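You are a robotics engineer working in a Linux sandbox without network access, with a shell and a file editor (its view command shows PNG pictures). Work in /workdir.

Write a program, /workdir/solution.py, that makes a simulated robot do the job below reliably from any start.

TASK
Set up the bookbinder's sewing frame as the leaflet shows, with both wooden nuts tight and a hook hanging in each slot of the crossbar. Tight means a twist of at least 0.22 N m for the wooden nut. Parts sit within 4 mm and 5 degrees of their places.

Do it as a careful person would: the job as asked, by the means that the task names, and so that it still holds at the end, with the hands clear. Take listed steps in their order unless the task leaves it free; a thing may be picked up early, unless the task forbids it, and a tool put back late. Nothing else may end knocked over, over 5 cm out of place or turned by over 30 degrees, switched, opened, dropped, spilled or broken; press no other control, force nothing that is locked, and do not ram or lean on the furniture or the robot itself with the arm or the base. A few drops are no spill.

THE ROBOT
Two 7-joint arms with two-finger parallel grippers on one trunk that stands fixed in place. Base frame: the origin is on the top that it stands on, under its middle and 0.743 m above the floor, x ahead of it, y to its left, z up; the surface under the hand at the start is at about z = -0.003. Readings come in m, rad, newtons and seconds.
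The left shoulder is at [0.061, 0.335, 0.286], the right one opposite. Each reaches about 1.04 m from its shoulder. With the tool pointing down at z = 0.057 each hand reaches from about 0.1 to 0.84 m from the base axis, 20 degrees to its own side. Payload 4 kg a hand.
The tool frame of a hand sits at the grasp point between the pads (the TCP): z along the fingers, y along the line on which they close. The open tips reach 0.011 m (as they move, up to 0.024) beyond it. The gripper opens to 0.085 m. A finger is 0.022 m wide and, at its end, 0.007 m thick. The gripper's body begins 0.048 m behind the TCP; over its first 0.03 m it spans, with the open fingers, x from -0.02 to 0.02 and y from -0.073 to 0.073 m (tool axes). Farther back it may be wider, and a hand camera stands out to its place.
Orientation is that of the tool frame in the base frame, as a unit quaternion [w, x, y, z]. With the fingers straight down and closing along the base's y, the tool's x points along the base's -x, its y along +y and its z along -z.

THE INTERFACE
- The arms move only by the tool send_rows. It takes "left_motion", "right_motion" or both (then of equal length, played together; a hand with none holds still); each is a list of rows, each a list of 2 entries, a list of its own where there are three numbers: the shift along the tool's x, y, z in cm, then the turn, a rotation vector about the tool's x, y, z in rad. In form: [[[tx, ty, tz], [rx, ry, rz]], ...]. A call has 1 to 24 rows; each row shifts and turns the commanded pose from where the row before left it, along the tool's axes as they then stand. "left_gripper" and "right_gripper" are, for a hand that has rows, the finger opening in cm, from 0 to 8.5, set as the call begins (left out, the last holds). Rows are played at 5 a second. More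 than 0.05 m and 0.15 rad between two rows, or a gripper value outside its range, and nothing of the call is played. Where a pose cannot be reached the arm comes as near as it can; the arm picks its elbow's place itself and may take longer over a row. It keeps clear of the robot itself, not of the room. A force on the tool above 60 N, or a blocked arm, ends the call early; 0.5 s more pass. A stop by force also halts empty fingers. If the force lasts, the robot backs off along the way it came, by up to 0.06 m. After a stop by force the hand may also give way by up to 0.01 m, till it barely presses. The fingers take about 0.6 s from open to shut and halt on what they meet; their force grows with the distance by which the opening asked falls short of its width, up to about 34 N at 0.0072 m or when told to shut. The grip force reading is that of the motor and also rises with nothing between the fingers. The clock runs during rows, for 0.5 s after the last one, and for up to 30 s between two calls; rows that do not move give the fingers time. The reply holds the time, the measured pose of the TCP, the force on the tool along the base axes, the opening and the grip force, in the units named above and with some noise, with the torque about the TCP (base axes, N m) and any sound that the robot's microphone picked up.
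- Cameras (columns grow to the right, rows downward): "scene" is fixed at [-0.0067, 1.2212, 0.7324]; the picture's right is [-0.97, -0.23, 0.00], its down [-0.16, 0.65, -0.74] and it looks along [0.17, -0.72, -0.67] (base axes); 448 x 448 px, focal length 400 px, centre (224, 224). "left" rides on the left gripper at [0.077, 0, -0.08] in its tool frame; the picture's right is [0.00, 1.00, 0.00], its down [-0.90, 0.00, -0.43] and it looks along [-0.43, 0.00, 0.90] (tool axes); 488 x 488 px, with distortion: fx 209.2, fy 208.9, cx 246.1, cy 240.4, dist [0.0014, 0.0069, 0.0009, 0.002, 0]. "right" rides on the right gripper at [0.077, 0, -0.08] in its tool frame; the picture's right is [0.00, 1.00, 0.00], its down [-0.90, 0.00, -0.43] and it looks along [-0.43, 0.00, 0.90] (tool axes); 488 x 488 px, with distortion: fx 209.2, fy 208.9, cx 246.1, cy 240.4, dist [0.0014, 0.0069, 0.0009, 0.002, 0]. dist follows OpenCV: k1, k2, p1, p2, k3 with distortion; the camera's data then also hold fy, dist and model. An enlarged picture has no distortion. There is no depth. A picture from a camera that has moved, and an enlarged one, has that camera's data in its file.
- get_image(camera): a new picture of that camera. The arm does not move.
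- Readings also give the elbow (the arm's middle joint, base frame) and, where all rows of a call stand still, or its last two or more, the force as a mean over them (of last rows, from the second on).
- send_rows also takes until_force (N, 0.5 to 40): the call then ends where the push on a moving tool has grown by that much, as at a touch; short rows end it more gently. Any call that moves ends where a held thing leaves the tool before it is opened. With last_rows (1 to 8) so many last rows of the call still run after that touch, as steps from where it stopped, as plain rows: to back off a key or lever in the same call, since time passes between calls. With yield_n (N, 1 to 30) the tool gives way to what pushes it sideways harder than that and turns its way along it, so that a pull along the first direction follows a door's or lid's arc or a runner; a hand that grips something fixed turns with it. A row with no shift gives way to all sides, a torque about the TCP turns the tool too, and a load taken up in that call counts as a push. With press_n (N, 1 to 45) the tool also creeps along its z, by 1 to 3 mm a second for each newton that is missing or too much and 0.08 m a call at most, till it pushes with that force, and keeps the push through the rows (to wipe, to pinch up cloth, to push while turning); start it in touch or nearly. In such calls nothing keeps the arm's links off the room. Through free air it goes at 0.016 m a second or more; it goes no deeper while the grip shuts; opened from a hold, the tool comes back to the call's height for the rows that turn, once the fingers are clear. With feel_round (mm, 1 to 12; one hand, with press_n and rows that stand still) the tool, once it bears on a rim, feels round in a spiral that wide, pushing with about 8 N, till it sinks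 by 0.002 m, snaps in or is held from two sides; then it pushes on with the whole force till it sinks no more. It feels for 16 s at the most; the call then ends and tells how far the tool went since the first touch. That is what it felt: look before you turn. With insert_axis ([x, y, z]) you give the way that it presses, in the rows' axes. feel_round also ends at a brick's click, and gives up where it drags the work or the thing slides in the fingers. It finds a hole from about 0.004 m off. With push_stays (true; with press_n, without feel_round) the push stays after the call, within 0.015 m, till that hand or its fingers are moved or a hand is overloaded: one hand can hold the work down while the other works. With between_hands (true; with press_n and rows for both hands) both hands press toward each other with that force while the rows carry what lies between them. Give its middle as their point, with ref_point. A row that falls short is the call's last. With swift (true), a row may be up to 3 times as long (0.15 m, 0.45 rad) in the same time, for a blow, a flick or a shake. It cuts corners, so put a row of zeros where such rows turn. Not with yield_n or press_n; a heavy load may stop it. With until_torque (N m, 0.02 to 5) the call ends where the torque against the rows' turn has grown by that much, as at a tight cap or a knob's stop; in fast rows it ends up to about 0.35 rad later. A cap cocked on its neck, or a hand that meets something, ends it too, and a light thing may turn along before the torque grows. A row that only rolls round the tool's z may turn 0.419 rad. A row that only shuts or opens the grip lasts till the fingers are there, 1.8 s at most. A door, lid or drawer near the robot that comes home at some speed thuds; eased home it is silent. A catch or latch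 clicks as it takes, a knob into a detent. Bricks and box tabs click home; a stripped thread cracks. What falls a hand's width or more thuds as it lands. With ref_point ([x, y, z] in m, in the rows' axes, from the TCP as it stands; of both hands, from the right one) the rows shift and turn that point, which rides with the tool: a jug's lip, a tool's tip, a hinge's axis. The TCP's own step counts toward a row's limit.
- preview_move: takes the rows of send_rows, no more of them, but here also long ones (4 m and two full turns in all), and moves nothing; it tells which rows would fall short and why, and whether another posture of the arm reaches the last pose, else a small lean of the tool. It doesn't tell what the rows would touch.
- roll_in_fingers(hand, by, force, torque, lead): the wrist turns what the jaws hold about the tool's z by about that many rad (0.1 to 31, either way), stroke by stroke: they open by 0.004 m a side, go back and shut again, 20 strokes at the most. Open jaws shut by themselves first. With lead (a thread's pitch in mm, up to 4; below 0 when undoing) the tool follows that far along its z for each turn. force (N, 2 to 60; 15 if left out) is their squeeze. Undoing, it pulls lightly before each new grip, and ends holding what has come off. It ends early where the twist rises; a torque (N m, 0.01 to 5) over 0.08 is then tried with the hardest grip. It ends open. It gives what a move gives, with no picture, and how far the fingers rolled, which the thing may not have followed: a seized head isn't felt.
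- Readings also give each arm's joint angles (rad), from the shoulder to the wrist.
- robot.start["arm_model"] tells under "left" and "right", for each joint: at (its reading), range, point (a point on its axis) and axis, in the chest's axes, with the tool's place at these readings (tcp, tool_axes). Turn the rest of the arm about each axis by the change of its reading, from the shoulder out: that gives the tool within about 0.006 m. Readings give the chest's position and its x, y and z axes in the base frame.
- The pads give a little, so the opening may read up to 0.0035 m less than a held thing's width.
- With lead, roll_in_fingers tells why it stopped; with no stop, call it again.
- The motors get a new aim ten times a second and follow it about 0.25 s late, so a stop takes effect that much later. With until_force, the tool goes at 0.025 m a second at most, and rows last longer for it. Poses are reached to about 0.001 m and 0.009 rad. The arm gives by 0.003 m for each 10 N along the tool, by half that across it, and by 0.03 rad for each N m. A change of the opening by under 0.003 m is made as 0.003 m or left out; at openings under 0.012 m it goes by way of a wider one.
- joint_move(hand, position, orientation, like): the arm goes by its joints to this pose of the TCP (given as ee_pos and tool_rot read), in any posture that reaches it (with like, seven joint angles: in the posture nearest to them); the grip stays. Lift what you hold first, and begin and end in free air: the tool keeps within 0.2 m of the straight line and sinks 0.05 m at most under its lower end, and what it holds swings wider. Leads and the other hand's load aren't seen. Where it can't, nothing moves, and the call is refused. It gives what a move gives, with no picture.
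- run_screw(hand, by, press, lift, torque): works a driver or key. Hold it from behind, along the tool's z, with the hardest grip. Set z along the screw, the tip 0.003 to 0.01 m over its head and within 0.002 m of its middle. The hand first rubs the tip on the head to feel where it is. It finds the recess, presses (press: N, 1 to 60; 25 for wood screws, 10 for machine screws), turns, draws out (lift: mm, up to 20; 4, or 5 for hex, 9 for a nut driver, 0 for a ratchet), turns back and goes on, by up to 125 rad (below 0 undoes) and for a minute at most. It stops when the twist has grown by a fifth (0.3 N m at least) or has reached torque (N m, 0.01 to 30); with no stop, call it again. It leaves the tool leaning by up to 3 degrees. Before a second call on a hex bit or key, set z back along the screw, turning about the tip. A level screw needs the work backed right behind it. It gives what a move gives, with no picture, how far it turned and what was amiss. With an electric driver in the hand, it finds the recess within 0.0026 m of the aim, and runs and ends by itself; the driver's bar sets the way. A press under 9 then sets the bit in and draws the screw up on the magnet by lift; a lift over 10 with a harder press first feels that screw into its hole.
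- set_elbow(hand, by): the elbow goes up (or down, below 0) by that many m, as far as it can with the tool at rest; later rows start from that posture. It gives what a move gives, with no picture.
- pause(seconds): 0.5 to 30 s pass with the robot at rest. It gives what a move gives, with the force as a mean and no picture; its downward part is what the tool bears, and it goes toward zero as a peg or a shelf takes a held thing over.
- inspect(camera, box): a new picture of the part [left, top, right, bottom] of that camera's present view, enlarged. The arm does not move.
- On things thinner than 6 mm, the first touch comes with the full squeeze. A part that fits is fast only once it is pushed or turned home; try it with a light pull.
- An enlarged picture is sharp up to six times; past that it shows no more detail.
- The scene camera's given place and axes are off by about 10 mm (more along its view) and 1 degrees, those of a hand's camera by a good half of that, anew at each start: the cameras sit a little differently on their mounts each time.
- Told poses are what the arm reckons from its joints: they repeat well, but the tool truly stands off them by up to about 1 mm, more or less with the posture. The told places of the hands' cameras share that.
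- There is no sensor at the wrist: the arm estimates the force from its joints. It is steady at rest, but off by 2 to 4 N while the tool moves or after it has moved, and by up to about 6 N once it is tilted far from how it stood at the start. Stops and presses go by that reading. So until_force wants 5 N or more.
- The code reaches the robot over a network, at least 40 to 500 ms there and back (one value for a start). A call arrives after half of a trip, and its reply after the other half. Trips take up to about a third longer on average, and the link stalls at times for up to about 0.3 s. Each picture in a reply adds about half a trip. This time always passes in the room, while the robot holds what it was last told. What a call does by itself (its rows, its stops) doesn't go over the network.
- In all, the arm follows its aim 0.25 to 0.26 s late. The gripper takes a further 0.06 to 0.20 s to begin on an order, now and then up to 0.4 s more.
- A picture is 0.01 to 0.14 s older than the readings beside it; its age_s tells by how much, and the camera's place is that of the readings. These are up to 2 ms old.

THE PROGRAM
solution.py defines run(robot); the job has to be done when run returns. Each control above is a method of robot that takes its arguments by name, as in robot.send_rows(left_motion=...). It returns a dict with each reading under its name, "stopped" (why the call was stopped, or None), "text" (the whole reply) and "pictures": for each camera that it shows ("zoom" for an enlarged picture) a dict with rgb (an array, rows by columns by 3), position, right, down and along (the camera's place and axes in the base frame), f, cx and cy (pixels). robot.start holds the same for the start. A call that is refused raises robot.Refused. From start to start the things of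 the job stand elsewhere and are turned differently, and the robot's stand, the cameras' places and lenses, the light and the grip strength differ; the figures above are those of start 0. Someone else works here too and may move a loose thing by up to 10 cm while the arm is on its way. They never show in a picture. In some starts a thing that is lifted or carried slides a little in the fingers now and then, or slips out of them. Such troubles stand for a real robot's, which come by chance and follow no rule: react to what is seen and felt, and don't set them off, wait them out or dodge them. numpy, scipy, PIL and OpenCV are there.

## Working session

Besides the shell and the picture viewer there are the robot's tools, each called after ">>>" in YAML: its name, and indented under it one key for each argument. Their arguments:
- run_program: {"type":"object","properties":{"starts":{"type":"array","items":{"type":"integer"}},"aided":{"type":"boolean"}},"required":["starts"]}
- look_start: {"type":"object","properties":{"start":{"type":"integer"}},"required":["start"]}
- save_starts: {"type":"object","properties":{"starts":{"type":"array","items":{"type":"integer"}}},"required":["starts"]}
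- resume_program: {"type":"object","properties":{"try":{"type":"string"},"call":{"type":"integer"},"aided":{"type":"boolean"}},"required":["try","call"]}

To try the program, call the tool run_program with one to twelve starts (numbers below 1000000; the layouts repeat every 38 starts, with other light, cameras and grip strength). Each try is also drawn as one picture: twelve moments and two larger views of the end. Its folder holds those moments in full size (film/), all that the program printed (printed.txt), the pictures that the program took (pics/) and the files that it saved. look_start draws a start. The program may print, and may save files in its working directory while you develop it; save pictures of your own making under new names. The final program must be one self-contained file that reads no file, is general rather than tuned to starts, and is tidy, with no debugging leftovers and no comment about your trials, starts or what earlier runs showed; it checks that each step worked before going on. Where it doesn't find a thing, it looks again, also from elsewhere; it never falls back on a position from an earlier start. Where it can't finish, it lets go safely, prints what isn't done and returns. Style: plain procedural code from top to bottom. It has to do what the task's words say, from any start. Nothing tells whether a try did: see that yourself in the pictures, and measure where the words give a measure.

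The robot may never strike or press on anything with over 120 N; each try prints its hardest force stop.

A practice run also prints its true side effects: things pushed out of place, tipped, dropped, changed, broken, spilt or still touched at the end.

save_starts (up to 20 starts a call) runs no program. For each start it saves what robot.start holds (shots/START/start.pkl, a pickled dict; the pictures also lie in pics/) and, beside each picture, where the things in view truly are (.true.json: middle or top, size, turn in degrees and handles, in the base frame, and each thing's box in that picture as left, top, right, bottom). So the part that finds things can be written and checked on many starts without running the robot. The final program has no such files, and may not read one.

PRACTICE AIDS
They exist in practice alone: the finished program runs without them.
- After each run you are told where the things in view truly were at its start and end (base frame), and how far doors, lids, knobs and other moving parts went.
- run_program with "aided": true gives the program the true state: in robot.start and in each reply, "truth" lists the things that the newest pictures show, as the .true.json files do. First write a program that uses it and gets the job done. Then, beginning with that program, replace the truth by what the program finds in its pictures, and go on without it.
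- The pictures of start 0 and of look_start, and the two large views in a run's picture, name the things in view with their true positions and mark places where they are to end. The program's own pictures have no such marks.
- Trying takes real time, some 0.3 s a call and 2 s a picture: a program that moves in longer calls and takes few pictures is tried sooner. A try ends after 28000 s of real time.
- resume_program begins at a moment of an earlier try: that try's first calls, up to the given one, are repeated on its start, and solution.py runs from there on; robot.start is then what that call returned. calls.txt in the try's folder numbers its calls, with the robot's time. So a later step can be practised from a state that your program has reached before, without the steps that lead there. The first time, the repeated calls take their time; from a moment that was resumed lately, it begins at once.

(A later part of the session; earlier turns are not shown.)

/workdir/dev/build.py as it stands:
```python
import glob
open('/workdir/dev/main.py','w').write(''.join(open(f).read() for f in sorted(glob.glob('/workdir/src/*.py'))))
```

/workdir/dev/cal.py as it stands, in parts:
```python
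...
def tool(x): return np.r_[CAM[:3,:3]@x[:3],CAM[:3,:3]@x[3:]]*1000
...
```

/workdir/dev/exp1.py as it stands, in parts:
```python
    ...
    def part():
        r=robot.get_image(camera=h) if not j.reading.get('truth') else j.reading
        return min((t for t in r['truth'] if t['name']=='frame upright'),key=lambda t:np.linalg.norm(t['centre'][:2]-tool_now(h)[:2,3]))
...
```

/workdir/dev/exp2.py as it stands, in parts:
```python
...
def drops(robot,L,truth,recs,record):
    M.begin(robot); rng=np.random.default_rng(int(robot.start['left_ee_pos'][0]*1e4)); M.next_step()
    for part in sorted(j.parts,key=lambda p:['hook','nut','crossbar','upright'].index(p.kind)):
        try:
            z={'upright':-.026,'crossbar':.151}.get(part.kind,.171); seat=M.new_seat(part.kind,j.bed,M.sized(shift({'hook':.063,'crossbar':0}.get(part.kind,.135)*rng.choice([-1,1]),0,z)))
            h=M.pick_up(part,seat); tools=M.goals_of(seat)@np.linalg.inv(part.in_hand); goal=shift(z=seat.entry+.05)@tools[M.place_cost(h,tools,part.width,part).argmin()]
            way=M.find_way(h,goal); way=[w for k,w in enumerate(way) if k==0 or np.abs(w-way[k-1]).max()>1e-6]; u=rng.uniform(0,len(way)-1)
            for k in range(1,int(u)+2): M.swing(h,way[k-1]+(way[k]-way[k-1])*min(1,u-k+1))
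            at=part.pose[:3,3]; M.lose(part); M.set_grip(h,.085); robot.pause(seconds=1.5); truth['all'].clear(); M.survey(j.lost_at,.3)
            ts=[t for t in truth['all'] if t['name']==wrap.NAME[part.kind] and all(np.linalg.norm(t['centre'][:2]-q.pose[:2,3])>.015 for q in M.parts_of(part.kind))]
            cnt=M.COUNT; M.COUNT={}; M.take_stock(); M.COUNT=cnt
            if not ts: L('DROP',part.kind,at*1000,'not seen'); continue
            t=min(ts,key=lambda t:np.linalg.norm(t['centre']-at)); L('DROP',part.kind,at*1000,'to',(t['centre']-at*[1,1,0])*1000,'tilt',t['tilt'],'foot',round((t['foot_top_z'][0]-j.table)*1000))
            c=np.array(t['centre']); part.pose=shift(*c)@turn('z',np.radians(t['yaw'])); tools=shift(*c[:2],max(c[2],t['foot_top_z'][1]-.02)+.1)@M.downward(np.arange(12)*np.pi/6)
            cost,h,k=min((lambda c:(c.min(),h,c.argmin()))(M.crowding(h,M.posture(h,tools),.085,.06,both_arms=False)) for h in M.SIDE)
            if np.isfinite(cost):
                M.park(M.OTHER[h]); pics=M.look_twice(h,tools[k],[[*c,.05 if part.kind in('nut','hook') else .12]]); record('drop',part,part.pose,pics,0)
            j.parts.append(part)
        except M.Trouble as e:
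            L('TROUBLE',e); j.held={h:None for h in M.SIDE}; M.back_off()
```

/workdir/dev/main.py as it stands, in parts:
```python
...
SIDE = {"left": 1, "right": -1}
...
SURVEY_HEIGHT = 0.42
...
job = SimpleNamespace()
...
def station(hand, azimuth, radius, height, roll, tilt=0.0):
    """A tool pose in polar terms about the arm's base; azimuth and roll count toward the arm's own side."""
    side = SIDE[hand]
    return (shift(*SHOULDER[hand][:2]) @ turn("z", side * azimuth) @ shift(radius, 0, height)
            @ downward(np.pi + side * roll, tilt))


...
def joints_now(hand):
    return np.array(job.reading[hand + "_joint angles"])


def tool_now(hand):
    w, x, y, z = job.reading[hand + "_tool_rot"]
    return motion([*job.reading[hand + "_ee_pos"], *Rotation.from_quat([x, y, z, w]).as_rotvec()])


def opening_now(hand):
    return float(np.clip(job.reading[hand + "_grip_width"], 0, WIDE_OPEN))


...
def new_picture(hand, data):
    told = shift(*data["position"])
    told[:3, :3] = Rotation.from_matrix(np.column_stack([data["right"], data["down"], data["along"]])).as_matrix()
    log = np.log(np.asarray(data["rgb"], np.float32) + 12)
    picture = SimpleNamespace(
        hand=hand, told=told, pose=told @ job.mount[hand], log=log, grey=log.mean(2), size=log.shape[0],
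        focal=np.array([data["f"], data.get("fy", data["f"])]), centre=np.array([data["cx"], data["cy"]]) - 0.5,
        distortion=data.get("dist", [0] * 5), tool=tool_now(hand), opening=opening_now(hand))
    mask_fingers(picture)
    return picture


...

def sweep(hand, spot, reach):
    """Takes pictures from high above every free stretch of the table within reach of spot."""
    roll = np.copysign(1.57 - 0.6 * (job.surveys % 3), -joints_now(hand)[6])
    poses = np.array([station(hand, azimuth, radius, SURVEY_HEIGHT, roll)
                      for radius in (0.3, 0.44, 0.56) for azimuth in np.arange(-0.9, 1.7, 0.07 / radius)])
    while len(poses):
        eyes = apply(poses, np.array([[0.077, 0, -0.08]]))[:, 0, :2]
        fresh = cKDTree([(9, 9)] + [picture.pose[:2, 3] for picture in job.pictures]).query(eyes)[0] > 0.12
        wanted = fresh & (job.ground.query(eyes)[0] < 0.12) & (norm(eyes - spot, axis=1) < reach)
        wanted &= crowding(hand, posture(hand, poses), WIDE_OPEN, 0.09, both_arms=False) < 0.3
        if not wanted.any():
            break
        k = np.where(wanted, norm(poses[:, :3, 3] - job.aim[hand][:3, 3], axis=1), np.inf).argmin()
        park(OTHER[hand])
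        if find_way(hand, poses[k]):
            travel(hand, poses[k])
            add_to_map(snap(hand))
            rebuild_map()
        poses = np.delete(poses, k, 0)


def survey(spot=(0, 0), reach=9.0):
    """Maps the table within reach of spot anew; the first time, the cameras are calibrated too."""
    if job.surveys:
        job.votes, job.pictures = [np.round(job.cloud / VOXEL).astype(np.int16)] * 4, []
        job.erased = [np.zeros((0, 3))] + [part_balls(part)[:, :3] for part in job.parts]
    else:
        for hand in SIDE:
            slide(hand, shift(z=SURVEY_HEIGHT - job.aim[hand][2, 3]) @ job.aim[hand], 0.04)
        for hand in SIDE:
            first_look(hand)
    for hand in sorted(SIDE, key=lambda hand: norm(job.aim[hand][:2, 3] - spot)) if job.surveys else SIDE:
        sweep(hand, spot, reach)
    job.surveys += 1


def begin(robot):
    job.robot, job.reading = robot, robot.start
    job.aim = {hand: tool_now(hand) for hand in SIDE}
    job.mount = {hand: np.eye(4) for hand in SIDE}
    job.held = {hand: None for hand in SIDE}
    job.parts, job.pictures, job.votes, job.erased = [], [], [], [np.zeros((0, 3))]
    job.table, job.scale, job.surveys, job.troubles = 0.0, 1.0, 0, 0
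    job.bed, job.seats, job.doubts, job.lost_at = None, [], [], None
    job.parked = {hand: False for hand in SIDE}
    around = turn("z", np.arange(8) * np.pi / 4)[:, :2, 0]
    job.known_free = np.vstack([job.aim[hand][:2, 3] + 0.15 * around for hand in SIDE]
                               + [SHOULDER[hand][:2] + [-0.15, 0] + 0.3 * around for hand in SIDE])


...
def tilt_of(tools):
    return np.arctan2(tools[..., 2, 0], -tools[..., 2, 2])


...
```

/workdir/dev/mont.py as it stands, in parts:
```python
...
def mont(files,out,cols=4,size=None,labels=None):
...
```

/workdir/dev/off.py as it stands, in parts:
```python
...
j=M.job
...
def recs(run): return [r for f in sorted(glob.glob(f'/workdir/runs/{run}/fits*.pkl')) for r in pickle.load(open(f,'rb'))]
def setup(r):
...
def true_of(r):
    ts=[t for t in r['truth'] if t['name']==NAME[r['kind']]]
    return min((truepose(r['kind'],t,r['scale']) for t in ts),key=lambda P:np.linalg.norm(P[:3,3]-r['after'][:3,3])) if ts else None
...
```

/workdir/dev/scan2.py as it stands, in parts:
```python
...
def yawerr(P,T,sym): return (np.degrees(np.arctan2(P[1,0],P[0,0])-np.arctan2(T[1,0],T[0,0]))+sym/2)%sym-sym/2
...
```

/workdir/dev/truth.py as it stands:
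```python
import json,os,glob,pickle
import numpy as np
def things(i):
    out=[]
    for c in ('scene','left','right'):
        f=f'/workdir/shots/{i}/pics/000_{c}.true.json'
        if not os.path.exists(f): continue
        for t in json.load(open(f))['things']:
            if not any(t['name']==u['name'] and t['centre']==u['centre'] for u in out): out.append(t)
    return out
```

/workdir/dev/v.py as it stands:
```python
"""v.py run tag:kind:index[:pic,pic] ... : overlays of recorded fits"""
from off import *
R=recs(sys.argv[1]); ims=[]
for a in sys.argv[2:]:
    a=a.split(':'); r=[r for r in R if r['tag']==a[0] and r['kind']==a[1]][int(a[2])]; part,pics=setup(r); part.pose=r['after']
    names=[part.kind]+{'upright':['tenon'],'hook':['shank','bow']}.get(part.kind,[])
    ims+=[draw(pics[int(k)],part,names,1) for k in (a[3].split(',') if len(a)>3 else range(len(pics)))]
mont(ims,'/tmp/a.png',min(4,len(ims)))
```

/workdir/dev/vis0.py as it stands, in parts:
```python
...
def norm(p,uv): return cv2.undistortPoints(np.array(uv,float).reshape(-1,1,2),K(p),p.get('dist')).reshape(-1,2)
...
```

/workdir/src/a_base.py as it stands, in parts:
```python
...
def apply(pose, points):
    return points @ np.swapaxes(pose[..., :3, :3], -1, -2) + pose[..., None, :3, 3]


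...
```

```bash
cd /workdir && grep -h -B4 "< pick_up" runs/02[1-4]_*/log.txt | grep -A3 "rest hook" | grep "< pick_up" | awk '{print $6}' | sort -n | uniq -c; cat > dev/h1.py <<'E'
from scan2 import *
for d in sorted(glob.glob('/workdir/runs/02[24]_*')):
    run=d.split('/')[-1]; prev=None
    for r in recs(run):
        if r['kind']=='hook' and r['tag']=='held' and prev=='rest' and true_of(r) is not None and np.linalg.norm(true_of(r)[:3,3]-r['after'][:3,3])<.008:
            T=true_of(r); part,pics=setup(r); ih=np.linalg.inv(pics[-1].tool)@r['before']
            t=min([t for t in r['truth'] if t['name']=='tape hook'],key=lambda t:np.linalg.norm(t['centre']-T[:3,3]))
            c=lambda P:M.apply(P,np.array([[0,0,-.0193*j.scale]]))[0]; R=pics[-1].tool[:3,:3]
            print(run,'grip %4.0f tooltilt %3.0f'%(np.degrees(np.arctan2(ih[1,0],ih[0,0])),np.degrees(M.tilt_of(pics[-1].tool))),'before yaw %5.1f'%yawerr(r['before'],T,180),((c(r['before'])-t['centre'])@R*1000).round(1),'after %5.1f'%yawerr(r['after'],T,180),((c(r['after'])-t['centre'])@R*1000).round(1),'tilt',t['tilt'],'est %.1f'%np.degrees(np.arccos(r['after'][2,2])))
        if r['kind']=='hook': prev=r['tag']
E
cd dev && python h1.py
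```

```text
      2 -26
      1 -17
      5 -9
     35 -0
      3 9
      2 17
      1 26
      1 34
022_start12 grip   -0 tooltilt   0 before yaw  -0.2 [ 0.  -0.2 -0.9] after   0.1 [-1.5 -0.4  2.9] tilt 0 est 2.5
022_start12 grip  180 tooltilt  -0 before yaw  -0.2 [-0.4  0.8  0.2] after  -0.9 [-2.8  0.3  3.8] tilt 0 est 1.2
022_start12 grip    0 tooltilt   0 before yaw   0.8 [ 0.1 -0.1 -0.4] after   0.0 [-2.2 -0.3  3.2] tilt 0 est 1.5
022_start15 grip  180 tooltilt   9 before yaw   0.4 [-0.4  0.   1.1] after  -1.2 [-2.6 -0.6  6. ] tilt 0 est 3.0
022_start15 grip  180 tooltilt  17 before yaw   4.9 [-0.5 -0.3  1.5] after   5.4 [-3.5 -0.8  6.6] tilt 0 est 1.6
022_start15 grip    0 tooltilt  -0 before yaw -66.1 [ 0.  -0.   2.2] after -67.0 [-6.4 -0.2  2.3] tilt 0 est 9.7
022_start16 grip   -0 tooltilt  -9 before yaw   0.3 [ 0.5  0.4 -2.6] after  -0.8 [-2.6  0.4  4. ] tilt 0 est 1.4
022_start16 grip   -0 tooltilt -17 before yaw  -0.4 [ 1.5 -0.5 -0.5] after  -0.4 [-2.2 -0.8  3.8] tilt 0 est 2.1
022_start16 grip    0 tooltilt -26 before yaw  -0.9 [ 0.5 -0.  -1. ] after  -0.4 [-2.7  0.3  4. ] tilt 0 est 0.3
022_start7 grip -180 tooltilt   0 before yaw  -0.3 [-0.1  0.5 -0.4] after  -0.5 [-2.9 -0.2  3.9] tilt 0 est 1.9
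022_start7 grip -180 tooltilt   0 before yaw   0.3 [ 1.1 -0.3 -1.2] after  -0.1 [-3.1 -1.   4.5] tilt 0 est 1.3
022_start7 grip -180 tooltilt  -0 before yaw   0.1 [ 0.3  0.3 -1.6] after   1.4 [-4.  -0.2  5. ] tilt 0 est 0.9
022_start9 grip  180 tooltilt   0 before yaw  -0.2 [-0.5  0.   1.2] after   0.8 [-3.3  0.3  6.6] tilt 0 est 2.3
024_start15 grip -165 tooltilt  -8 before yaw  -1.9 [-0.1 -0.5  0.4] after   5.1 [-1.7 -1.1  0.6] tilt 0 est 2.2
024_start15 grip -165 tooltilt  -9 before yaw   0.2 [-0.7  0.2 -0.5] after   1.4 [-1.4  0.   0.7] tilt 0 est 1.1
024_start15 grip -180 tooltilt   0 before yaw   8.0 [0.6 0.7 0.5] after   5.0 [-1.   0.5  0. ] tilt 0 est 2.6
024_start15 grip   15 tooltilt  -0 before yaw   4.9 [-0.2 -0.3  0.9] after   0.3 [-0.8 -0.5  0.4] tilt 0 est 0.4
024_start15 grip -180 tooltilt   0 before yaw  -3.0 [ 0.3 -0.2  0.3] after  -2.1 [-1.4 -0.6 -0. ] tilt 0 est 2.6
024_start15 grip  180 tooltilt   0 before yaw   5.7 [ 0.8 -0.8 -0.1] after  -1.0 [-0.6 -0.9 -0.7] tilt 0 est 2.1
024_start15 grip  165 tooltilt  -0 before yaw  -0.0 [ 0.3 -0.3  0.2] after   0.4 [-0.1 -0.5 -0.1] tilt 0 est 0.8
024_start15 grip  -30 tooltilt   0 before yaw  -3.2 [-0.5 -0.3  0.6] after   0.2 [-0.8 -0.7  0.5] tilt 0 est 0.1
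024_start15 grip   -0 tooltilt  -0 before yaw   0.9 [-0.7 -0.   0.4] after  -3.4 [-0.8 -0.3 -0. ] tilt 0 est 0.2
024_start15 grip  165 tooltilt   0 before yaw   1.0 [ 0.1 -0.   0.1] after  -0.9 [-1.1 -0.5 -0.5] tilt 0 est 2.0
024_start15 grip -180 tooltilt  -0 before yaw  -0.1 [-0.3 -0.  -0. ] after  -2.3 [-1.6 -0.4 -1. ] tilt 0 est 2.6
024_start15 grip  -30 tooltilt   0 before yaw  -4.2 [0.1 0.1 1.4] after  -0.3 [-0.3  0.1  0.7] tilt 0 est 0.5
024_start18 grip  150 tooltilt  -9 before yaw  -2.9 [-0.5  0.5 -2. ] after -33.7 [-1.9  0.2 -0.4] tilt 0 est 2.9
024_start18 grip  -33 tooltilt -26 before yaw  -1.6 [-0.8  0.3 -2. ] after  -0.1 [-0.2  0.2  0.1] tilt 0 est 0.1
024_start19 grip -180 tooltilt  -9 before yaw -11.7 [-0.4 -0.3 -0.3] after  -6.5 [-2.6 -0.5  0.6] tilt 1 est 4.3
024_start9 grip  -15 tooltilt  -0 before yaw   0.1 [-0.2 -0.3  1.4] after   0.1 [-0.5 -0.6  2.1] tilt 0 est 0.8
024_start9 grip  165 tooltilt   0 before yaw   1.0 [-0.2 -0.1  2. ] after   0.5 [-0.9 -0.4  2.6] tilt 0 est 0.2
024_start9 grip -165 tooltilt   0 before yaw   3.3 [ 0.8 -0.1 -0.2] after  -0.5 [-0.4 -0.2  1.9] tilt 0 est 0.9
024_start9 grip   15 tooltilt   0 before yaw  -3.9 [-0.5 -0.3  1. ] after  -0.6 [-1.1 -0.4  1.4] tilt 0 est 0.7
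024_start9 grip  165 tooltilt  -0 before yaw  -0.9 [-0.7 -0.4  1.1] after  -0.7 [-0.  -0.6  2. ] tilt 0 est 2.2
024_start9 grip  165 tooltilt  -0 before yaw   0.1 [-0.2 -0.3  1.4] after   0.3 [-0.2 -0.7  2.7] tilt 0 est 1.0
024_start9 grip -165 tooltilt  -0 before yaw   1.0 [-0.4 -0.6  1.4] after  -0.1 [-0.3 -0.5  2.3] tilt 0 est 1.3
024_start9 grip  165 tooltilt  -0 before yaw   1.7 [-0.6 -0.   0.8] after   2.7 [-0.9 -0.   2.1] tilt 0 est 0.3
```

```bash
cd /workdir/dev && cat > h2.py <<'E'
from scan2 import *
ims=[]
for d in sorted(glob.glob('/workdir/runs/02[124]_*')):
    run=d.split('/')[-1]; prev=None
    for r in recs(run):
        if r['kind']=='hook' and r['tag']=='held' and prev and prev['tag']=='rest' and true_of(r) is not None and np.linalg.norm(true_of(r)[:3,3]-r['after'][:3,3])<.008:
            y=[]
            for q in (prev,r):
                T=true_of(q); part,pics=setup(q); ih=np.linalg.inv(T)@pics[-1].tool; y.append(np.degrees(np.arctan2(ih[1,1],ih[0,1])))
            print(run,'closing axis in hook: before grip %.1f after %.1f  change %.1f'%(y[0],y[1],y[1]-y[0]),'w %.2f'%(pics[-1].opening/j.scale*1000))
        if r['kind']=='hook': prev=r
E
python h2.py; python v.py 024_start15 held:hook:0:1 held:hook:3:1 rest:hook:1:1 held:hook:13:1
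```

```text
022_start12 closing axis in hook: before grip 90.6 after 89.8  change -0.8 w 19.12
022_start12 closing axis in hook: before grip -89.6 after -90.2  change -0.6 w 19.12
022_start12 closing axis in hook: before grip 91.3 after 90.8  change -0.5 w 19.12
022_start15 closing axis in hook: before grip -89.1 after -89.6  change -0.5 w 18.95
022_start15 closing axis in hook: before grip -89.4 after -85.1  change 4.4 w 18.95
022_start15 closing axis in hook: before grip 24.3 after 23.9  change -0.3 w 18.95
022_start16 closing axis in hook: before grip 89.8 after 90.3  change 0.5 w 18.86
022_start16 closing axis in hook: before grip 89.0 after 89.6  change 0.5 w 18.86
022_start16 closing axis in hook: before grip 89.2 after 89.1  change -0.1 w 18.86
022_start7 closing axis in hook: before grip -90.1 after -90.3  change -0.3 w 18.80
022_start7 closing axis in hook: before grip -90.1 after -89.7  change 0.4 w 18.80
022_start7 closing axis in hook: before grip -90.3 after -89.9  change 0.4 w 18.80
022_start9 closing axis in hook: before grip -90.4 after -90.2  change 0.2 w 18.92
024_start15 closing axis in hook: before grip -74.4 after -76.9  change -2.5 w 18.50
024_start15 closing axis in hook: before grip 105.3 after 105.2  change -0.2 w 18.96
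024_start15 closing axis in hook: before grip -89.5 after -82.0  change 7.5 w 18.96
024_start15 closing axis in hook: before grip 109.9 after 109.9  change -0.0 w 18.96
024_start15 closing axis in hook: before grip 90.0 after 87.0  change -3.0 w 18.96
024_start15 closing axis in hook: before grip -84.2 after -84.3  change -0.1 w 18.96
024_start15 closing axis in hook: before grip -105.0 after -105.0  change -0.0 w 18.96
024_start15 closing axis in hook: before grip -123.2 after -123.2  change 0.0 w 18.50
024_start15 closing axis in hook: before grip -89.1 after -89.1  change -0.0 w 18.96
024_start15 closing axis in hook: before grip 76.0 after 76.0  change 0.0 w 18.50
024_start15 closing axis in hook: before grip 89.9 after 89.9  change 0.0 w 18.96
024_start15 closing axis in hook: before grip -124.2 after -124.2  change 0.0 w 18.50
024_start18 closing axis in hook: before grip -119.5 after -122.9  change -3.5 w 18.70
024_start18 closing axis in hook: before grip 60.8 after 58.4  change -2.4 w 18.70
024_start19 closing axis in hook: before grip -90.6 after -101.7  change -11.1 w 18.48
024_start9 closing axis in hook: before grip 74.6 after 75.1  change 0.5 w 18.64
024_start9 closing axis in hook: before grip -105.4 after -104.0  change 1.4 w 18.64
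024_start9 closing axis in hook: before grip -71.7 after -71.7  change -0.0 w 18.94
024_start9 closing axis in hook: before grip -78.9 after -78.9  change 0.0 w 18.64
024_start9 closing axis in hook: before grip 74.1 after 74.1  change 0.0 w 18.64
024_start9 closing axis in hook: before grip 74.0 after 75.1  change 1.1 w 18.64
024_start9 closing axis in hook: before grip -74.0 after -74.0  change 0.0 w 18.64
024_start9 closing axis in hook: before grip 74.8 after 76.7  change 1.9 w 18.64
```

View /tmp/a.png

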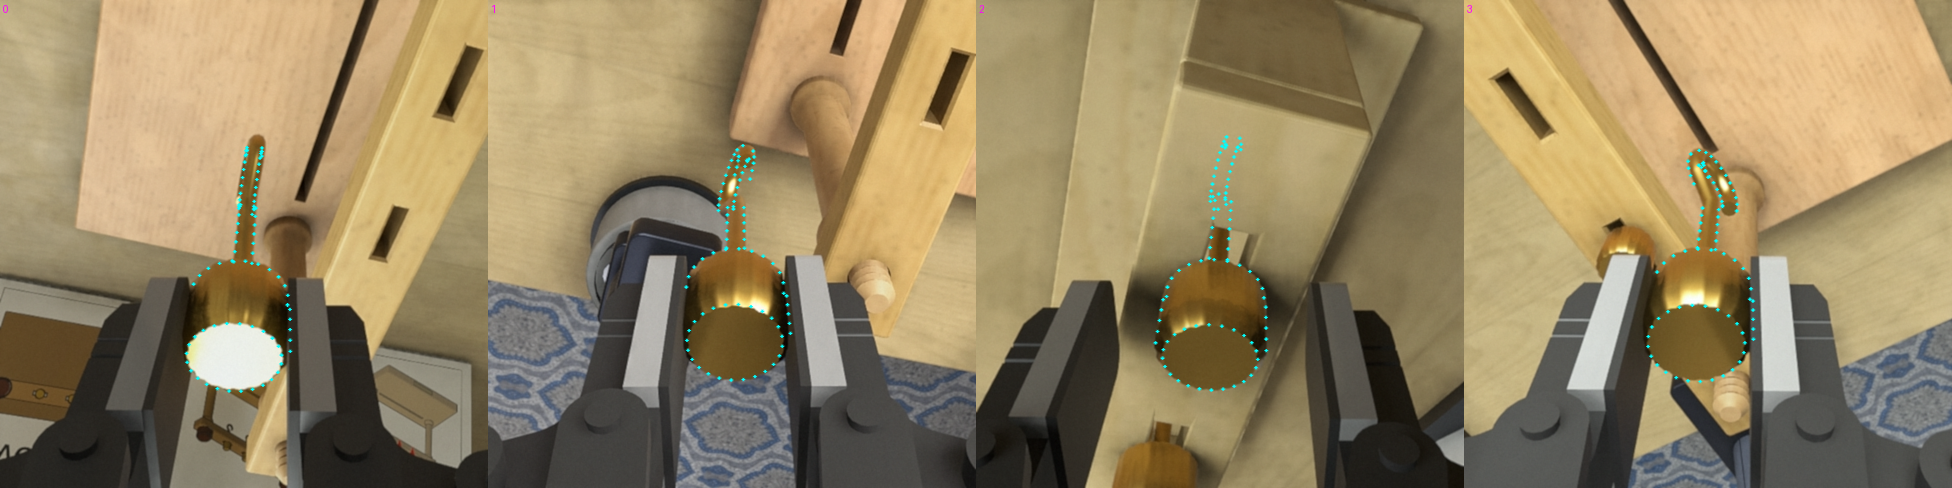

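```bash
cd /workdir && python - <<'E'
import re
p='src/b_see.py'; s=open(p).read()
old=s[s.index('def sweep(hand, spot, reach):'):s.index('    while len(poses):')]
new='''def sweep(hand, spot, reach):
    """Takes pictures from high above every free stretch of the table within reach of spot.

    Later sweeps go to the places of the first, so that the pictures can be compared; every third goes elsewhere.
    """
    roll = np.copysign(1.57 - 0.6 * (job.surveys // 3 % 3), -joints_now(hand)[6])
    poses = np.array([station(hand, azimuth, radius, SURVEY_HEIGHT, roll)
                      for radius in (0.3, 0.44, 0.56) for azimuth in np.arange(-0.9, 1.7, 0.07 / radius)])
    if job.surveys % 3:
        poses = np.array([old.aim for old in job.first_pictures if old.hand == hand and abs(tilt_of(old.aim)) < 0.1])
'''
s=s.replace(old,new)
s=s.replace("tool=tool_now(hand), opening=opening_now(hand))","tool=tool_now(hand), aim=job.aim[hand], opening=opening_now(hand))")
s=s.replace("    job.surveys += 1\n","    job.surveys, job.first_pictures = job.surveys + 1, job.first_pictures or job.pictures\n")
s=s.replace("    job.parked = {hand: False for hand in SIDE}\n","    job.parked = {hand: False for hand in SIDE}\n    job.first_pictures = []\n")
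open(p,'w').write(s)
p='dev/exp2.py'; s=open(p).read()
s=s.replace("[[*c,.05 if part.kind in('nut','hook') else .12]])","np.array([[*c,.05 if part.kind in('nut','hook') else .12]]))")
s=s.replace("truth['all'].clear(); M.survey(j.lost_at,.3)","truth['all'].clear(); j.surveys=1; M.survey(j.lost_at,.36)")
open(p,'w').write(s)
E
python dev/build.py; cat > solution.py <<'E'
import sys; sys.path.insert(0,'/workdir/dev')
import main as M, wrap, exp2
def run(robot):
    wrap.go(robot,M,body=exp2.drops)
E
grep -h DROP runs/024_*/log.txt; rm -rf runs/024_start2[0-7]
```

```text
 217.9 DROP hook [229.7 155.6 261.8] to [-31.7  -2.6   0. ] tilt 82 foot -8
 224.4 DROP hook [183.  -90.  219.1] to [ 143. -151.    1.] tilt 82 foot -8
 298.2 DROP hook [138.4 -45.8 203.7] to [94.6  6.8  1. ] tilt 82 foot -8
 208.9 DROP hook [238.2 160.1 170.7] to [   7.8 -104.1    5. ] tilt 82 foot -8
 243.4 DROP hook [269.   46.4 227.1] to [211.   31.6   6. ] tilt 90 foot -2
 265.9 DROP hook [270.5 -97.8 289.3] to [51.5 11.8 37. ] tilt 82 foot 25
```

>>> run_program:
  starts: [20,21,22,25,27,28,29,30]
  aided: true

```text
start 20: the program ran to its end; ended at 1101 s after 388 calls; force stops 0; side effects: none; picture: runs/025_start20/film.png
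truly, at the start (base frame, m): sewing frame bed middle [0.332, 0.199, 0.01], turned 151.0 degrees; frame upright middle [0.488, 0.629, 0.094], turned 134.0 degrees; frame upright middle [0.338, 0.548, 0.094], turned 170.0 degrees; crossbar middle [0.468, 0.369, 0.003], turned -54.0 degrees; tape hook middle [0.232, -0.012, 0.047], turned -164.0 degrees; tape hook middle [0.182, -0.026, 0.047], turned -164.0 degrees; tape hook middle [0.132, -0.04, 0.047], turned -164.0 degrees; wooden nut middle [0.692, 0.228, 0.005], turned 108.0 degrees; wooden nut middle [0.663, 0.598, 0.005], turned 170.0 degrees; leaflet middle [0.572, -0.051, 0.132], turned -136.0 degrees; hook stand middle [0.182, -0.026, 0.03], turned -164.0 degrees; upright stand middle [0.649, 0.436, 0.009], turned 43.0 degrees; letter o type middle [0.079, -0.149, 0.013], turned -137.0 degrees; letter a type middle [0.041, -0.108, 0.013], turned -137.0 degrees
truly, at the end (base frame, m):

start 21: the program ran to its end; ended at 925 s after 338 calls; force stops 0; side effects: none; picture: runs/025_start21/film.png
truly, at the start (base frame, m): sewing frame bed middle [0.24, 0.075, 0.011], turned -27.0 degrees; frame upright middle [0.423, 0.16, 0.1], turned 53.0 degrees; frame upright middle [0.466, 0.456, 0.1], turned 46.0 degrees; crossbar middle [0.43, 0.258, 0.004], turned -38.0 degrees; tape hook middle [0.093, -0.101, 0.051], turned -129.0 degrees; tape hook middle [0.059, -0.144, 0.051], turned -129.0 degrees; tape hook middle [0.024, -0.186, 0.051], turned -129.0 degrees; wooden nut middle [0.592, 0.254, 0.007], turned 85.0 degrees; wooden nut middle [0.389, 0.546, 0.007], turned -114.0 degrees; upright stand middle [0.506, 0.36, 0.029], turned -133.0 degrees; leaflet middle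 [0.551, -0.066, 0.124], turned -137.0 degrees
truly, at the end (base frame, m):

start 22: the program ran to its end; ended at 898 s after 351 calls; force stops 0; side effects: sf nut0 on the floor; picture: runs/025_start22/film.png
truly, at the start (base frame, m): sewing frame bed middle [0.458, 0.401, 0.015], turned -26.0 degrees; frame upright middle [0.497, 0.676, 0.105], turned 151.0 degrees; frame upright middle [0.737, 0.566, 0.105], turned -94.0 degrees; crossbar middle [0.624, 0.497, 0.008], turned -43.0 degrees; tape hook middle [0.245, 0.205, 0.055], turned -118.0 degrees; tape hook middle [0.219, 0.157, 0.055], turned -118.0 degrees; tape hook middle [0.193, 0.108, 0.055], turned -118.0 degrees; wooden nut middle [0.475, 0.761, 0.011], turned 84.0 degrees; wooden nut middle [0.579, 0.731, 0.011], turned -5.0 degrees; hook stand middle [0.219, 0.157, 0.036], turned -118.0 degrees; letter o type middle [0.167, -0.031, 0.016], turned -130.0 degrees; letter a type middle [0.127, 0.003, 0.016], turned -130.0 degrees; letter p type middle [0.137, -0.067, 0.016], turned -130.0 degrees; letter e type middle [0.097, -0.033, 0.016], turned -130.0 degrees; letter r type middle [0.107, -0.102, 0.016], turned -130.0 degrees; leaflet middle [0.704, 0.15, 0.131], turned -129.0 degrees
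truly, at the end (base frame, m): sewing frame bed middle [0.458, 0.401, 0.015], turned -26.0 degrees; frame upright middle [0.491, 0.659, 0.105], turned 151.0 degrees; frame upright middle [0.713, 0.504, 0.105], turned -101.0 degrees; crossbar middle [0.487, 0.562, 0.015], turned 149.0 degrees; tape hook middle [0.505, 0.415, 0.039], turned -165.0 degrees; tape hook middle [0.225, 0.131, 0.013], turned -123.0 degrees; wooden nut middle [0.393, 0.526, 0.045], turned -14.0 degrees; leaflet middle [0.162, -0.475, 0.131], turned -130.0 degrees

start 25: the program ran to its end; ended at 937 s after 385 calls; force stops 0; side effects: none; picture: runs/025_start25/film.png
truly, at the start (base frame, m): sewing frame bed middle [0.342, 0.255, 0.013], turned -155.0 degrees; frame upright middle [0.292, 0.707, 0.101], turned 107.0 degrees; frame upright middle [0.127, 0.682, 0.101], turned 101.0 degrees; crossbar middle [0.376, 0.489, 0.006], turned 2.0 degrees; tape hook middle [0.24, 0.008, 0.052], turned -109.0 degrees; tape hook middle [0.223, -0.043, 0.052], turned -109.0 degrees; tape hook middle [0.205, -0.094, 0.052], turned -109.0 degrees; wooden nut middle [0.128, 0.576, 0.009], turned -122.0 degrees; wooden nut middle [0.225, 0.643, 0.009], turned -176.0 degrees; hook stand middle [0.223, -0.043, 0.034], turned -109.0 degrees; upright stand middle [0.351, 0.63, 0.012], turned -95.0 degrees; letter o type middle [0.311, -0.195, 0.014], turned -95.0 degrees; letter a type middle [0.261, -0.191, 0.014], turned -95.0 degrees; letter p type middle [0.307, -0.239, 0.014], turned -95.0 degrees; letter e type middle [0.257, -0.235, 0.014], turned -95.0 degrees; letter r type middle [0.304, -0.284, 0.014], turned -95.0 degrees
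truly, at the end (base frame, m): sewing frame bed middle [0.342, 0.255, 0.013], turned -155.0 degrees; frame upright middle [0.329, 0.488, 0.013], turned 34.0 degrees; frame upright middle [0.127, 0.682, 0.101], turned 101.0 degrees; crossbar middle [0.378, 0.233, 0.04], turned -139.0 degrees; tape hook middle [0.364, -0.031, 0.003], turned 29.0 degrees; tape hook middle [0.245, -0.024, 0.007], turned 88.0 degrees; tape hook middle [0.371, 0.129, 0.005], turned -149.0 degrees; wooden nut middle [0.293, 0.214, 0.042], turned 103.0 degrees; wooden nut middle [0.25, 0.522, 0.009], turned 11.0 degrees; upright stand middle [0.351, 0.63, 0.012], turned -95.0 degrees; leaflet middle [0.658, 0.255, 0.139], turned -94.0 degrees; book middle [0.662, 0.681, 0.032], turned -94.0 degrees; steel chase middle [0.252, -0.53, 0.006], turned -95.0 degrees; leaflet middle [0.565, -0.557, 0.139], turned -95.0 degrees; book middle [0.662, 0.681, 0.009], turned -98.0 degrees; letter y type middle [0.296, -0.373, 0.014], turned -95.0 degrees

start 27: the program ran to its end; ended at 1154 s after 431 calls; force stops 0; side effects: none; picture: runs/025_start27/film.png
truly, at the start (base frame, m): sewing frame bed middle [0.32, -0.113, 0.014], turned 16.0 degrees; frame upright middle [0.351, 0.243, 0.102], turned 83.0 degrees; frame upright middle [0.071, 0.075, 0.102], turned -174.0 degrees; crossbar middle [0.305, 0.061, 0.007], turned -167.0 degrees; tape hook middle [0.371, -0.381, 0.053], turned -80.0 degrees; tape hook middle [0.381, -0.435, 0.053], turned -80.0 degrees; tape hook middle [0.39, -0.488, 0.053], turned -80.0 degrees; wooden nut middle [0.201, 0.183, 0.01], turned -160.0 degrees; wooden nut middle [0.119, 0.146, 0.01], turned -106.0 degrees; letter o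 type middle [0.414, -0.58, 0.014], turned -83.0 degrees; letter p type middle [0.42, -0.623, 0.014], turned -83.0 degrees; hook stand middle [0.381, -0.435, 0.035], turned -80.0 degrees; letter a type middle [0.366, -0.586, 0.014], turned -83.0 degrees; letter r type middle [0.425, -0.666, 0.014], turned -83.0 degrees; letter e type middle [0.371, -0.629, 0.014], turned -83.0 degrees; letter g type middle [0.376, -0.672, 0.014], turned -83.0 degrees
truly, at the end (base frame, m): sewing frame bed middle [0.32, -0.113, 0.014], turned 16.0 degrees; frame upright middle [0.2, 0.108, 0.014], turned 39.0 degrees; frame upright middle [0.204, 0.058, 0.102], turned 171.0 degrees; crossbar middle [0.319, -0.058, 0.041], turned -11.0 degrees; tape hook middle [0.223, -0.121, 0.04], turned 114.0 degrees; tape hook middle [0.553, -0.383, 0.004], turned 91.0 degrees; tape hook middle [0.477, -0.442, 0.004], turned -119.0 degrees; wooden nut middle [0.273, 0.105, 0.01], turned -13.0 degrees; wooden nut middle [0.099, 0.075, 0.017], turned -98.0 degrees

start 28: the program ran to its end; ended at 1022 s after 374 calls; force stops 0; side effects: none; picture: runs/025_start28/film.png
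truly, at the start (base frame, m): sewing frame bed middle [0.359, 0.261, 0.006], turned -42.0 degrees; frame upright middle [0.51, 0.689, 0.089], turned 17.0 degrees; frame upright middle [0.474, 0.592, 0.089], turned -179.0 degrees; crossbar middle [0.456, 0.417, 0.0], turned -33.0 degrees; tape hook middle [0.276, 0.087, 0.043], turned -112.0 degrees; tape hook middle [0.257, 0.04, 0.043], turned -112.0 degrees; tape hook middle [0.237, -0.008, 0.043], turned -112.0 degrees; wooden nut middle [0.579, 0.416, 0.002], turned 108.0 degrees; wooden nut middle [0.61, 0.765, 0.002], turned 50.0 degrees; upright stand middle [0.627, 0.542, 0.023], turned -130.0 degrees; hook stand middle [0.257, 0.04, 0.026], turned -112.0 degrees; leaflet middle [0.671, 0.114, 0.119], turned -134.0 degrees; letter o type middle [0.123, -0.114, 0.007], turned -130.0 degrees; letter a type middle [0.085, -0.082, 0.007], turned -130.0 degrees; letter p type middle [0.095, -0.148, 0.007], turned -130.0 degrees; letter e type middle [0.057, -0.116, 0.007], turned -130.0 degrees
truly, at the end (base frame, m):

start 29: the program ran to its end; ended at 1043 s after 411 calls; force stops 0; side effects: none; picture: runs/025_start29/film.png
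truly, at the start (base frame, m): sewing frame bed middle [0.276, 0.362, 0.009], turned -87.0 degrees; frame upright middle [0.436, 0.665, 0.1], turned 76.0 degrees; frame upright middle [0.027, 0.607, 0.1], turned 107.0 degrees; crossbar middle [0.278, 0.584, 0.002], turned 2.0 degrees; tape hook middle [0.188, 0.111, 0.05], turned -106.0 degrees; tape hook middle [0.172, 0.057, 0.05], turned -106.0 degrees; tape hook middle [0.157, 0.003, 0.05], turned -106.0 degrees; wooden nut middle [0.124, 0.411, 0.005], turned 70.0 degrees; wooden nut middle [0.124, 0.695, 0.005], turned 55.0 degrees; letter o type middle [0.334, -0.122, 0.009], turned -89.0 degrees; letter a type middle [0.284, -0.123, 0.009], turned -89.0 degrees; upright stand middle [0.294, 0.704, 0.008], turned -89.0 degrees; letter p type middle [0.335, -0.167, 0.009], turned -89.0 degrees; hook stand middle [0.172, 0.057, 0.031], turned -106.0 degrees; letter e type middle [0.285, -0.167, 0.009], turned -89.0 degrees; book middle [0.598, 0.784, 0.028], turned -88.0 degrees
truly, at the end (base frame, m):

start 30: the program ran to its end; ended at 791 s after 331 calls; force stops 0; side effects: none; picture: runs/025_start30/film.png
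truly, at the start (base frame, m): sewing frame bed middle [0.447, 0.288, 0.007], turned -51.0 degrees; frame upright middle [0.426, 0.719, 0.092], turned -62.0 degrees; frame upright middle [0.568, 0.579, 0.092], turned -163.0 degrees; crossbar middle [0.789, 0.507, 0.001], turned -139.0 degrees; tape hook middle [0.16, 0.26, 0.045], turned -138.0 degrees; tape hook middle [0.121, 0.224, 0.045], turned -138.0 degrees; tape hook middle [0.082, 0.189, 0.045], turned -138.0 degrees; wooden nut middle [0.515, 0.639, 0.003], turned 22.0 degrees; wooden nut middle [0.509, 0.474, 0.003], turned 0.0 degrees; letter o type middle [0.153, -0.074, 0.008], turned -131.0 degrees; upright stand middle [0.678, 0.567, 0.006], turned -131.0 degrees; leaflet middle [0.681, 0.073, 0.128], turned -137.0 degrees; letter a type middle [0.116, -0.042, 0.008], turned -131.0 degrees; letter p type middle [0.124, -0.107, 0.008], turned -131.0 degrees; letter e type middle [0.087, -0.074, 0.008], turned -131.0 degrees; letter r type middle [0.095, -0.139, 0.008], turned -131.0 degrees
truly, at the end (base frame, m):
```

```bash
cd /workdir && for d in runs/025_*; do echo == $d; grep -E "DROP|TROUBLE|Error|end;" $d/log.txt | cut -c1-120; grep "found" $d/log.txt | awk '{print}' | grep -E "err \[[^]]*[0-9]{2}\.[^]]*\]"; done
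```

```text
== runs/025_start20
 241.4 DROP hook [230.1 155.8 261.6] to [ -64.1 -126.8    0. ] tilt 82 foot -8
 351.0 DROP hook [254.   32.3 191. ] to [-23.   31.7   3. ] tilt 90 foot -2
 473.5 DROP hook [260.4 140.2 264.8] to [54.6  0.8 32. ] tilt 84 foot 24
 599.4 DROP nut [496.3 141.  236.2] to [ 16.7 -66.    5. ] tilt 180 foot 0
 730.9 DROP nut [536.8 166.8 200.2] to [ 3.2 -6.8  5. ] tilt 0 foot 0
 855.6 DROP crossbar [449.4 299.2 130.4] to [ 0.6 -1.2  3. ] tilt 0 foot 0
 952.0 DROP upright [347.8 513.5  80.3] to [ 0.2 -0.5 94. ] tilt 0 foot 0
1080.9 DROP upright [522.2 342.2  94. ] to [ 175.8 -142.2    9. ] tilt 90 foot -6
1099.9 end; real 1253 s, cpu 282 s
== runs/025_start21
 238.4 DROP hook [161.1 -81.3 203.4] to [ -1.1 -14.7   1. ] tilt 82 foot -8
 339.7 DROP hook [138.2 -44.8 203.5] to [52.8  6.8  1. ] tilt 82 foot -8
 446.8 DROP hook [215.7  29.4 248.9] to [-43.7  33.6  35. ] tilt 82 foot 26
 605.2 DROP nut [251.9 231.5 229.3] not seen
 717.6 DROP nut [499.8 267.9 206. ] not seen
 747.5 TROUBLE the crossbar slipped out of the fingers
 839.1 DROP upright [417.5 144.3  85.9] not seen
 924.1 DROP upright [301.9 158.2 207. ] not seen
 924.1 end; real 1104 s, cpu 228 s
== runs/025_start22
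 245.4 DROP hook [239.  160.4 171.8] to [-14.  -29.4  13. ] tilt 82 foot 0
 364.7 DROP hook [372.9 215.2 229.1] to [ 121.1 -149.2    7. ] tilt 90 foot -2
 458.6 DROP hook [514.4 365.5 285.4] to [-9.4 49.5 39. ] tilt 84 foot 25
 564.9 DROP nut [424.6 605.  298. ] to [-7.6 20.  18. ] tilt 90 foot -5
 678.1 DROP nut [393.1 525.1 293.4] to [-0.1  0.9 45. ] tilt 0 foot 34
 771.2 DROP crossbar [518.  451.7 231.3] not seen
 842.1 DROP upright [490.5 659.9  94.2] not seen
 898.2 DROP upright [712.7 505.4  95.9] not seen
 898.2 end; real 1111 s, cpu 233 s
== runs/025_start25
 239.6 DROP hook [268.8  46.8 228.2] to [102.2  82.2   5. ] tilt 87 foot -5
 332.3 DROP hook [330.5  68.5 208.3] to [ 33.5 -99.5   3. ] tilt 82 foot -6
 438.8 DROP hook [262.    3.2 197.5] to [-17.  -27.2   7. ] tilt 92 foot 1
 558.4 DROP nut [305.8 548.4 184.5] to [-55.8 -26.4   9. ] tilt 180 foot 2
 675.1 DROP nut [292.9 213.9 235.2] to [ 0.1  0.1 42. ] tilt 0 foot 35
 792.6 DROP crossbar [377.6 234.1 245.8] to [ 0.4 -1.1 40. ] tilt 0 foot 35
 906.2 DROP upright [415.3 381.2  98.1] to [-86.3 106.8  13. ] tilt 90 foot -6
 931.2 TROUBLE the left arm finds no free way
 937.3 end; real 1208 s, cpu 298 s
== runs/025_start27
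 280.9 DROP hook [270.5 -99.1 289.3] to [-47.5 -21.9  40. ] tilt 89 foot 29
 398.3 DROP hook [ 396.6 -341.8  192.3] to [156.4 -41.2   4. ] tilt 82 foot -8
 524.9 DROP hook [ 427.9 -422.2  184. ] to [ 49.1 -19.8   4. ] tilt 82 foot -8
 656.1 DROP nut [205.3  99.9 188.6] to [-106.3  -28.9   17. ] tilt 91 foot -8
 777.4 DROP nut [350.8  91.7 183.6] to [-18.8  35.3  10. ] tilt 180 foot 0
 908.2 DROP crossbar [316.2 -51.2 240.2] to [ 2.8 -6.8 41. ] tilt 0 foot 33
1025.8 DROP upright [206.4  62.2 133.4] to [  0.6  -1.2 102. ] tilt 0 foot 0
1153.9 DROP upright [428.   83.1  77.8] to [-228.    24.9   14. ] tilt 90 foot -9
1153.9 end; real 1305 s, cpu 312 s
== runs/025_start28
 287.6 DROP hook [431.9 242.1 275.3] to [-22.9  49.9  28. ] tilt 82 foot 24
 390.9 DROP hook [282.6  65.  165.3] to [ 250.4 -238.    -1. ] tilt 89 foot -2
 504.2 DROP hook [363.7 142.6 203.3] to [52.3  8.4 75. ] tilt 0 foot 54
 628.6 DROP nut [464.5 407.7 186.6] to [-0.5 -1.7 21. ] tilt 0 foot 20
 721.9 DROP nut [608.  708.2 194.2] to [-12.   23.8   9. ] tilt 90 foot 1
 842.0 DROP crossbar [435.2 348.1 169.7] not seen
 919.3 DROP upright [515.  467.5  75.8] not seen
1021.7 DROP upright [540.8 339.2  92.7] not seen
1021.7 end; real 1246 s, cpu 278 s
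== runs/025_start29
 314.8 DROP hook [330.7 292.1 300.6] to [ 1.3 -8.1 19. ] tilt 46 foot -7
 443.1 DROP hook [334.  265.1 290.3] to [-100.    -9.1   33. ] tilt 82 foot 25
 568.5 DROP hook [327.  269.4 285.7] to [ -4.  -11.4  35. ] tilt 88 foot 27
 704.0 DROP nut [378.4 432.1 199.2] to [105.6 -18.1  11. ] tilt 125 foot -9
 824.1 DROP nut [143.  421.2  90.2] not seen
 851.0 TROUBLE the crossbar slipped out of the fingers
 940.9 DROP upright [200.4 590.4  81. ] not seen
1043.0 DROP upright [357.  605.9  77.1] not seen
1043.0 end; real 1264 s, cpu 317 s
== runs/025_start30
 245.0 DROP hook [313.7 326.3 207.8] to [-159.7   47.7   -3. ] tilt 82 foot -9
 326.3 DROP hook [192.3 126.7 163.4] to [-43.3  40.3  -3. ] tilt 82 foot -9
 438.7 DROP hook [434.9 360.7 275.1] to [-53.9  11.3  30. ] tilt 82 foot 24
 523.6 DROP nut [506.2 471.3  90.9] not seen
 593.9 DROP nut [413.3 526.9 290. ] not seen
 654.8 DROP crossbar [688.3 398.2 178.4] not seen
 724.0 DROP upright [474.3 457.9  75.4] not seen
 790.4 DROP upright [436.5 498.6  72.9] not seen
 790.4 end; real 1104 s, cpu 257 s
```

```bash
cd /workdir/dev && cat mont.py; cat > d1.py <<'E'
from off import *
ims={}
for d in sorted(glob.glob('/workdir/runs/025_*')):
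    for r in recs(d.split('/')[-1]):
        if r['tag']=='drop': 
            im=cv2.resize(r['pictures'][-1][1]['rgb'],(244,244),interpolation=cv2.INTER_AREA); cv2.putText(im,d[-2:],(200,20),0,.6,(0,0,255),2); ims.setdefault(r['kind'],[]).append(im)
mont(sum(ims.values(),[]),'/tmp/a.png',8)
E
python d1.py
```

```text
import sys
from PIL import Image, ImageDraw
def mont(files,out,cols=4,size=None,labels=None):
    ims=[Image.open(f).convert('RGB') if isinstance(f,str) else Image.fromarray(f) for f in files]
    if size: ims=[i.resize((size,int(size*i.height/i.width)),Image.LANCZOS) for i in ims]
    w=max(i.width for i in ims);h=max(i.height for i in ims)
    rows=(len(ims)+cols-1)//cols
    M=Image.new('RGB',(w*cols,h*rows))
    d=ImageDraw.Draw(M)
    for k,i in enumerate(ims):
        M.paste(i,((k%cols)*w,(k//cols)*h))
        t=labels[k] if labels else (files[k][-30:] if isinstance(files[k],str) else str(k))
        d.text(((k%cols)*w+3,(k//cols)*h+3),str(t),fill=(255,0,255))
    M.save(out)
if __name__=='__main__':
    mont(sys.argv[4:],sys.argv[1],int(sys.argv[2]),int(sys.argv[3]) or None)
```

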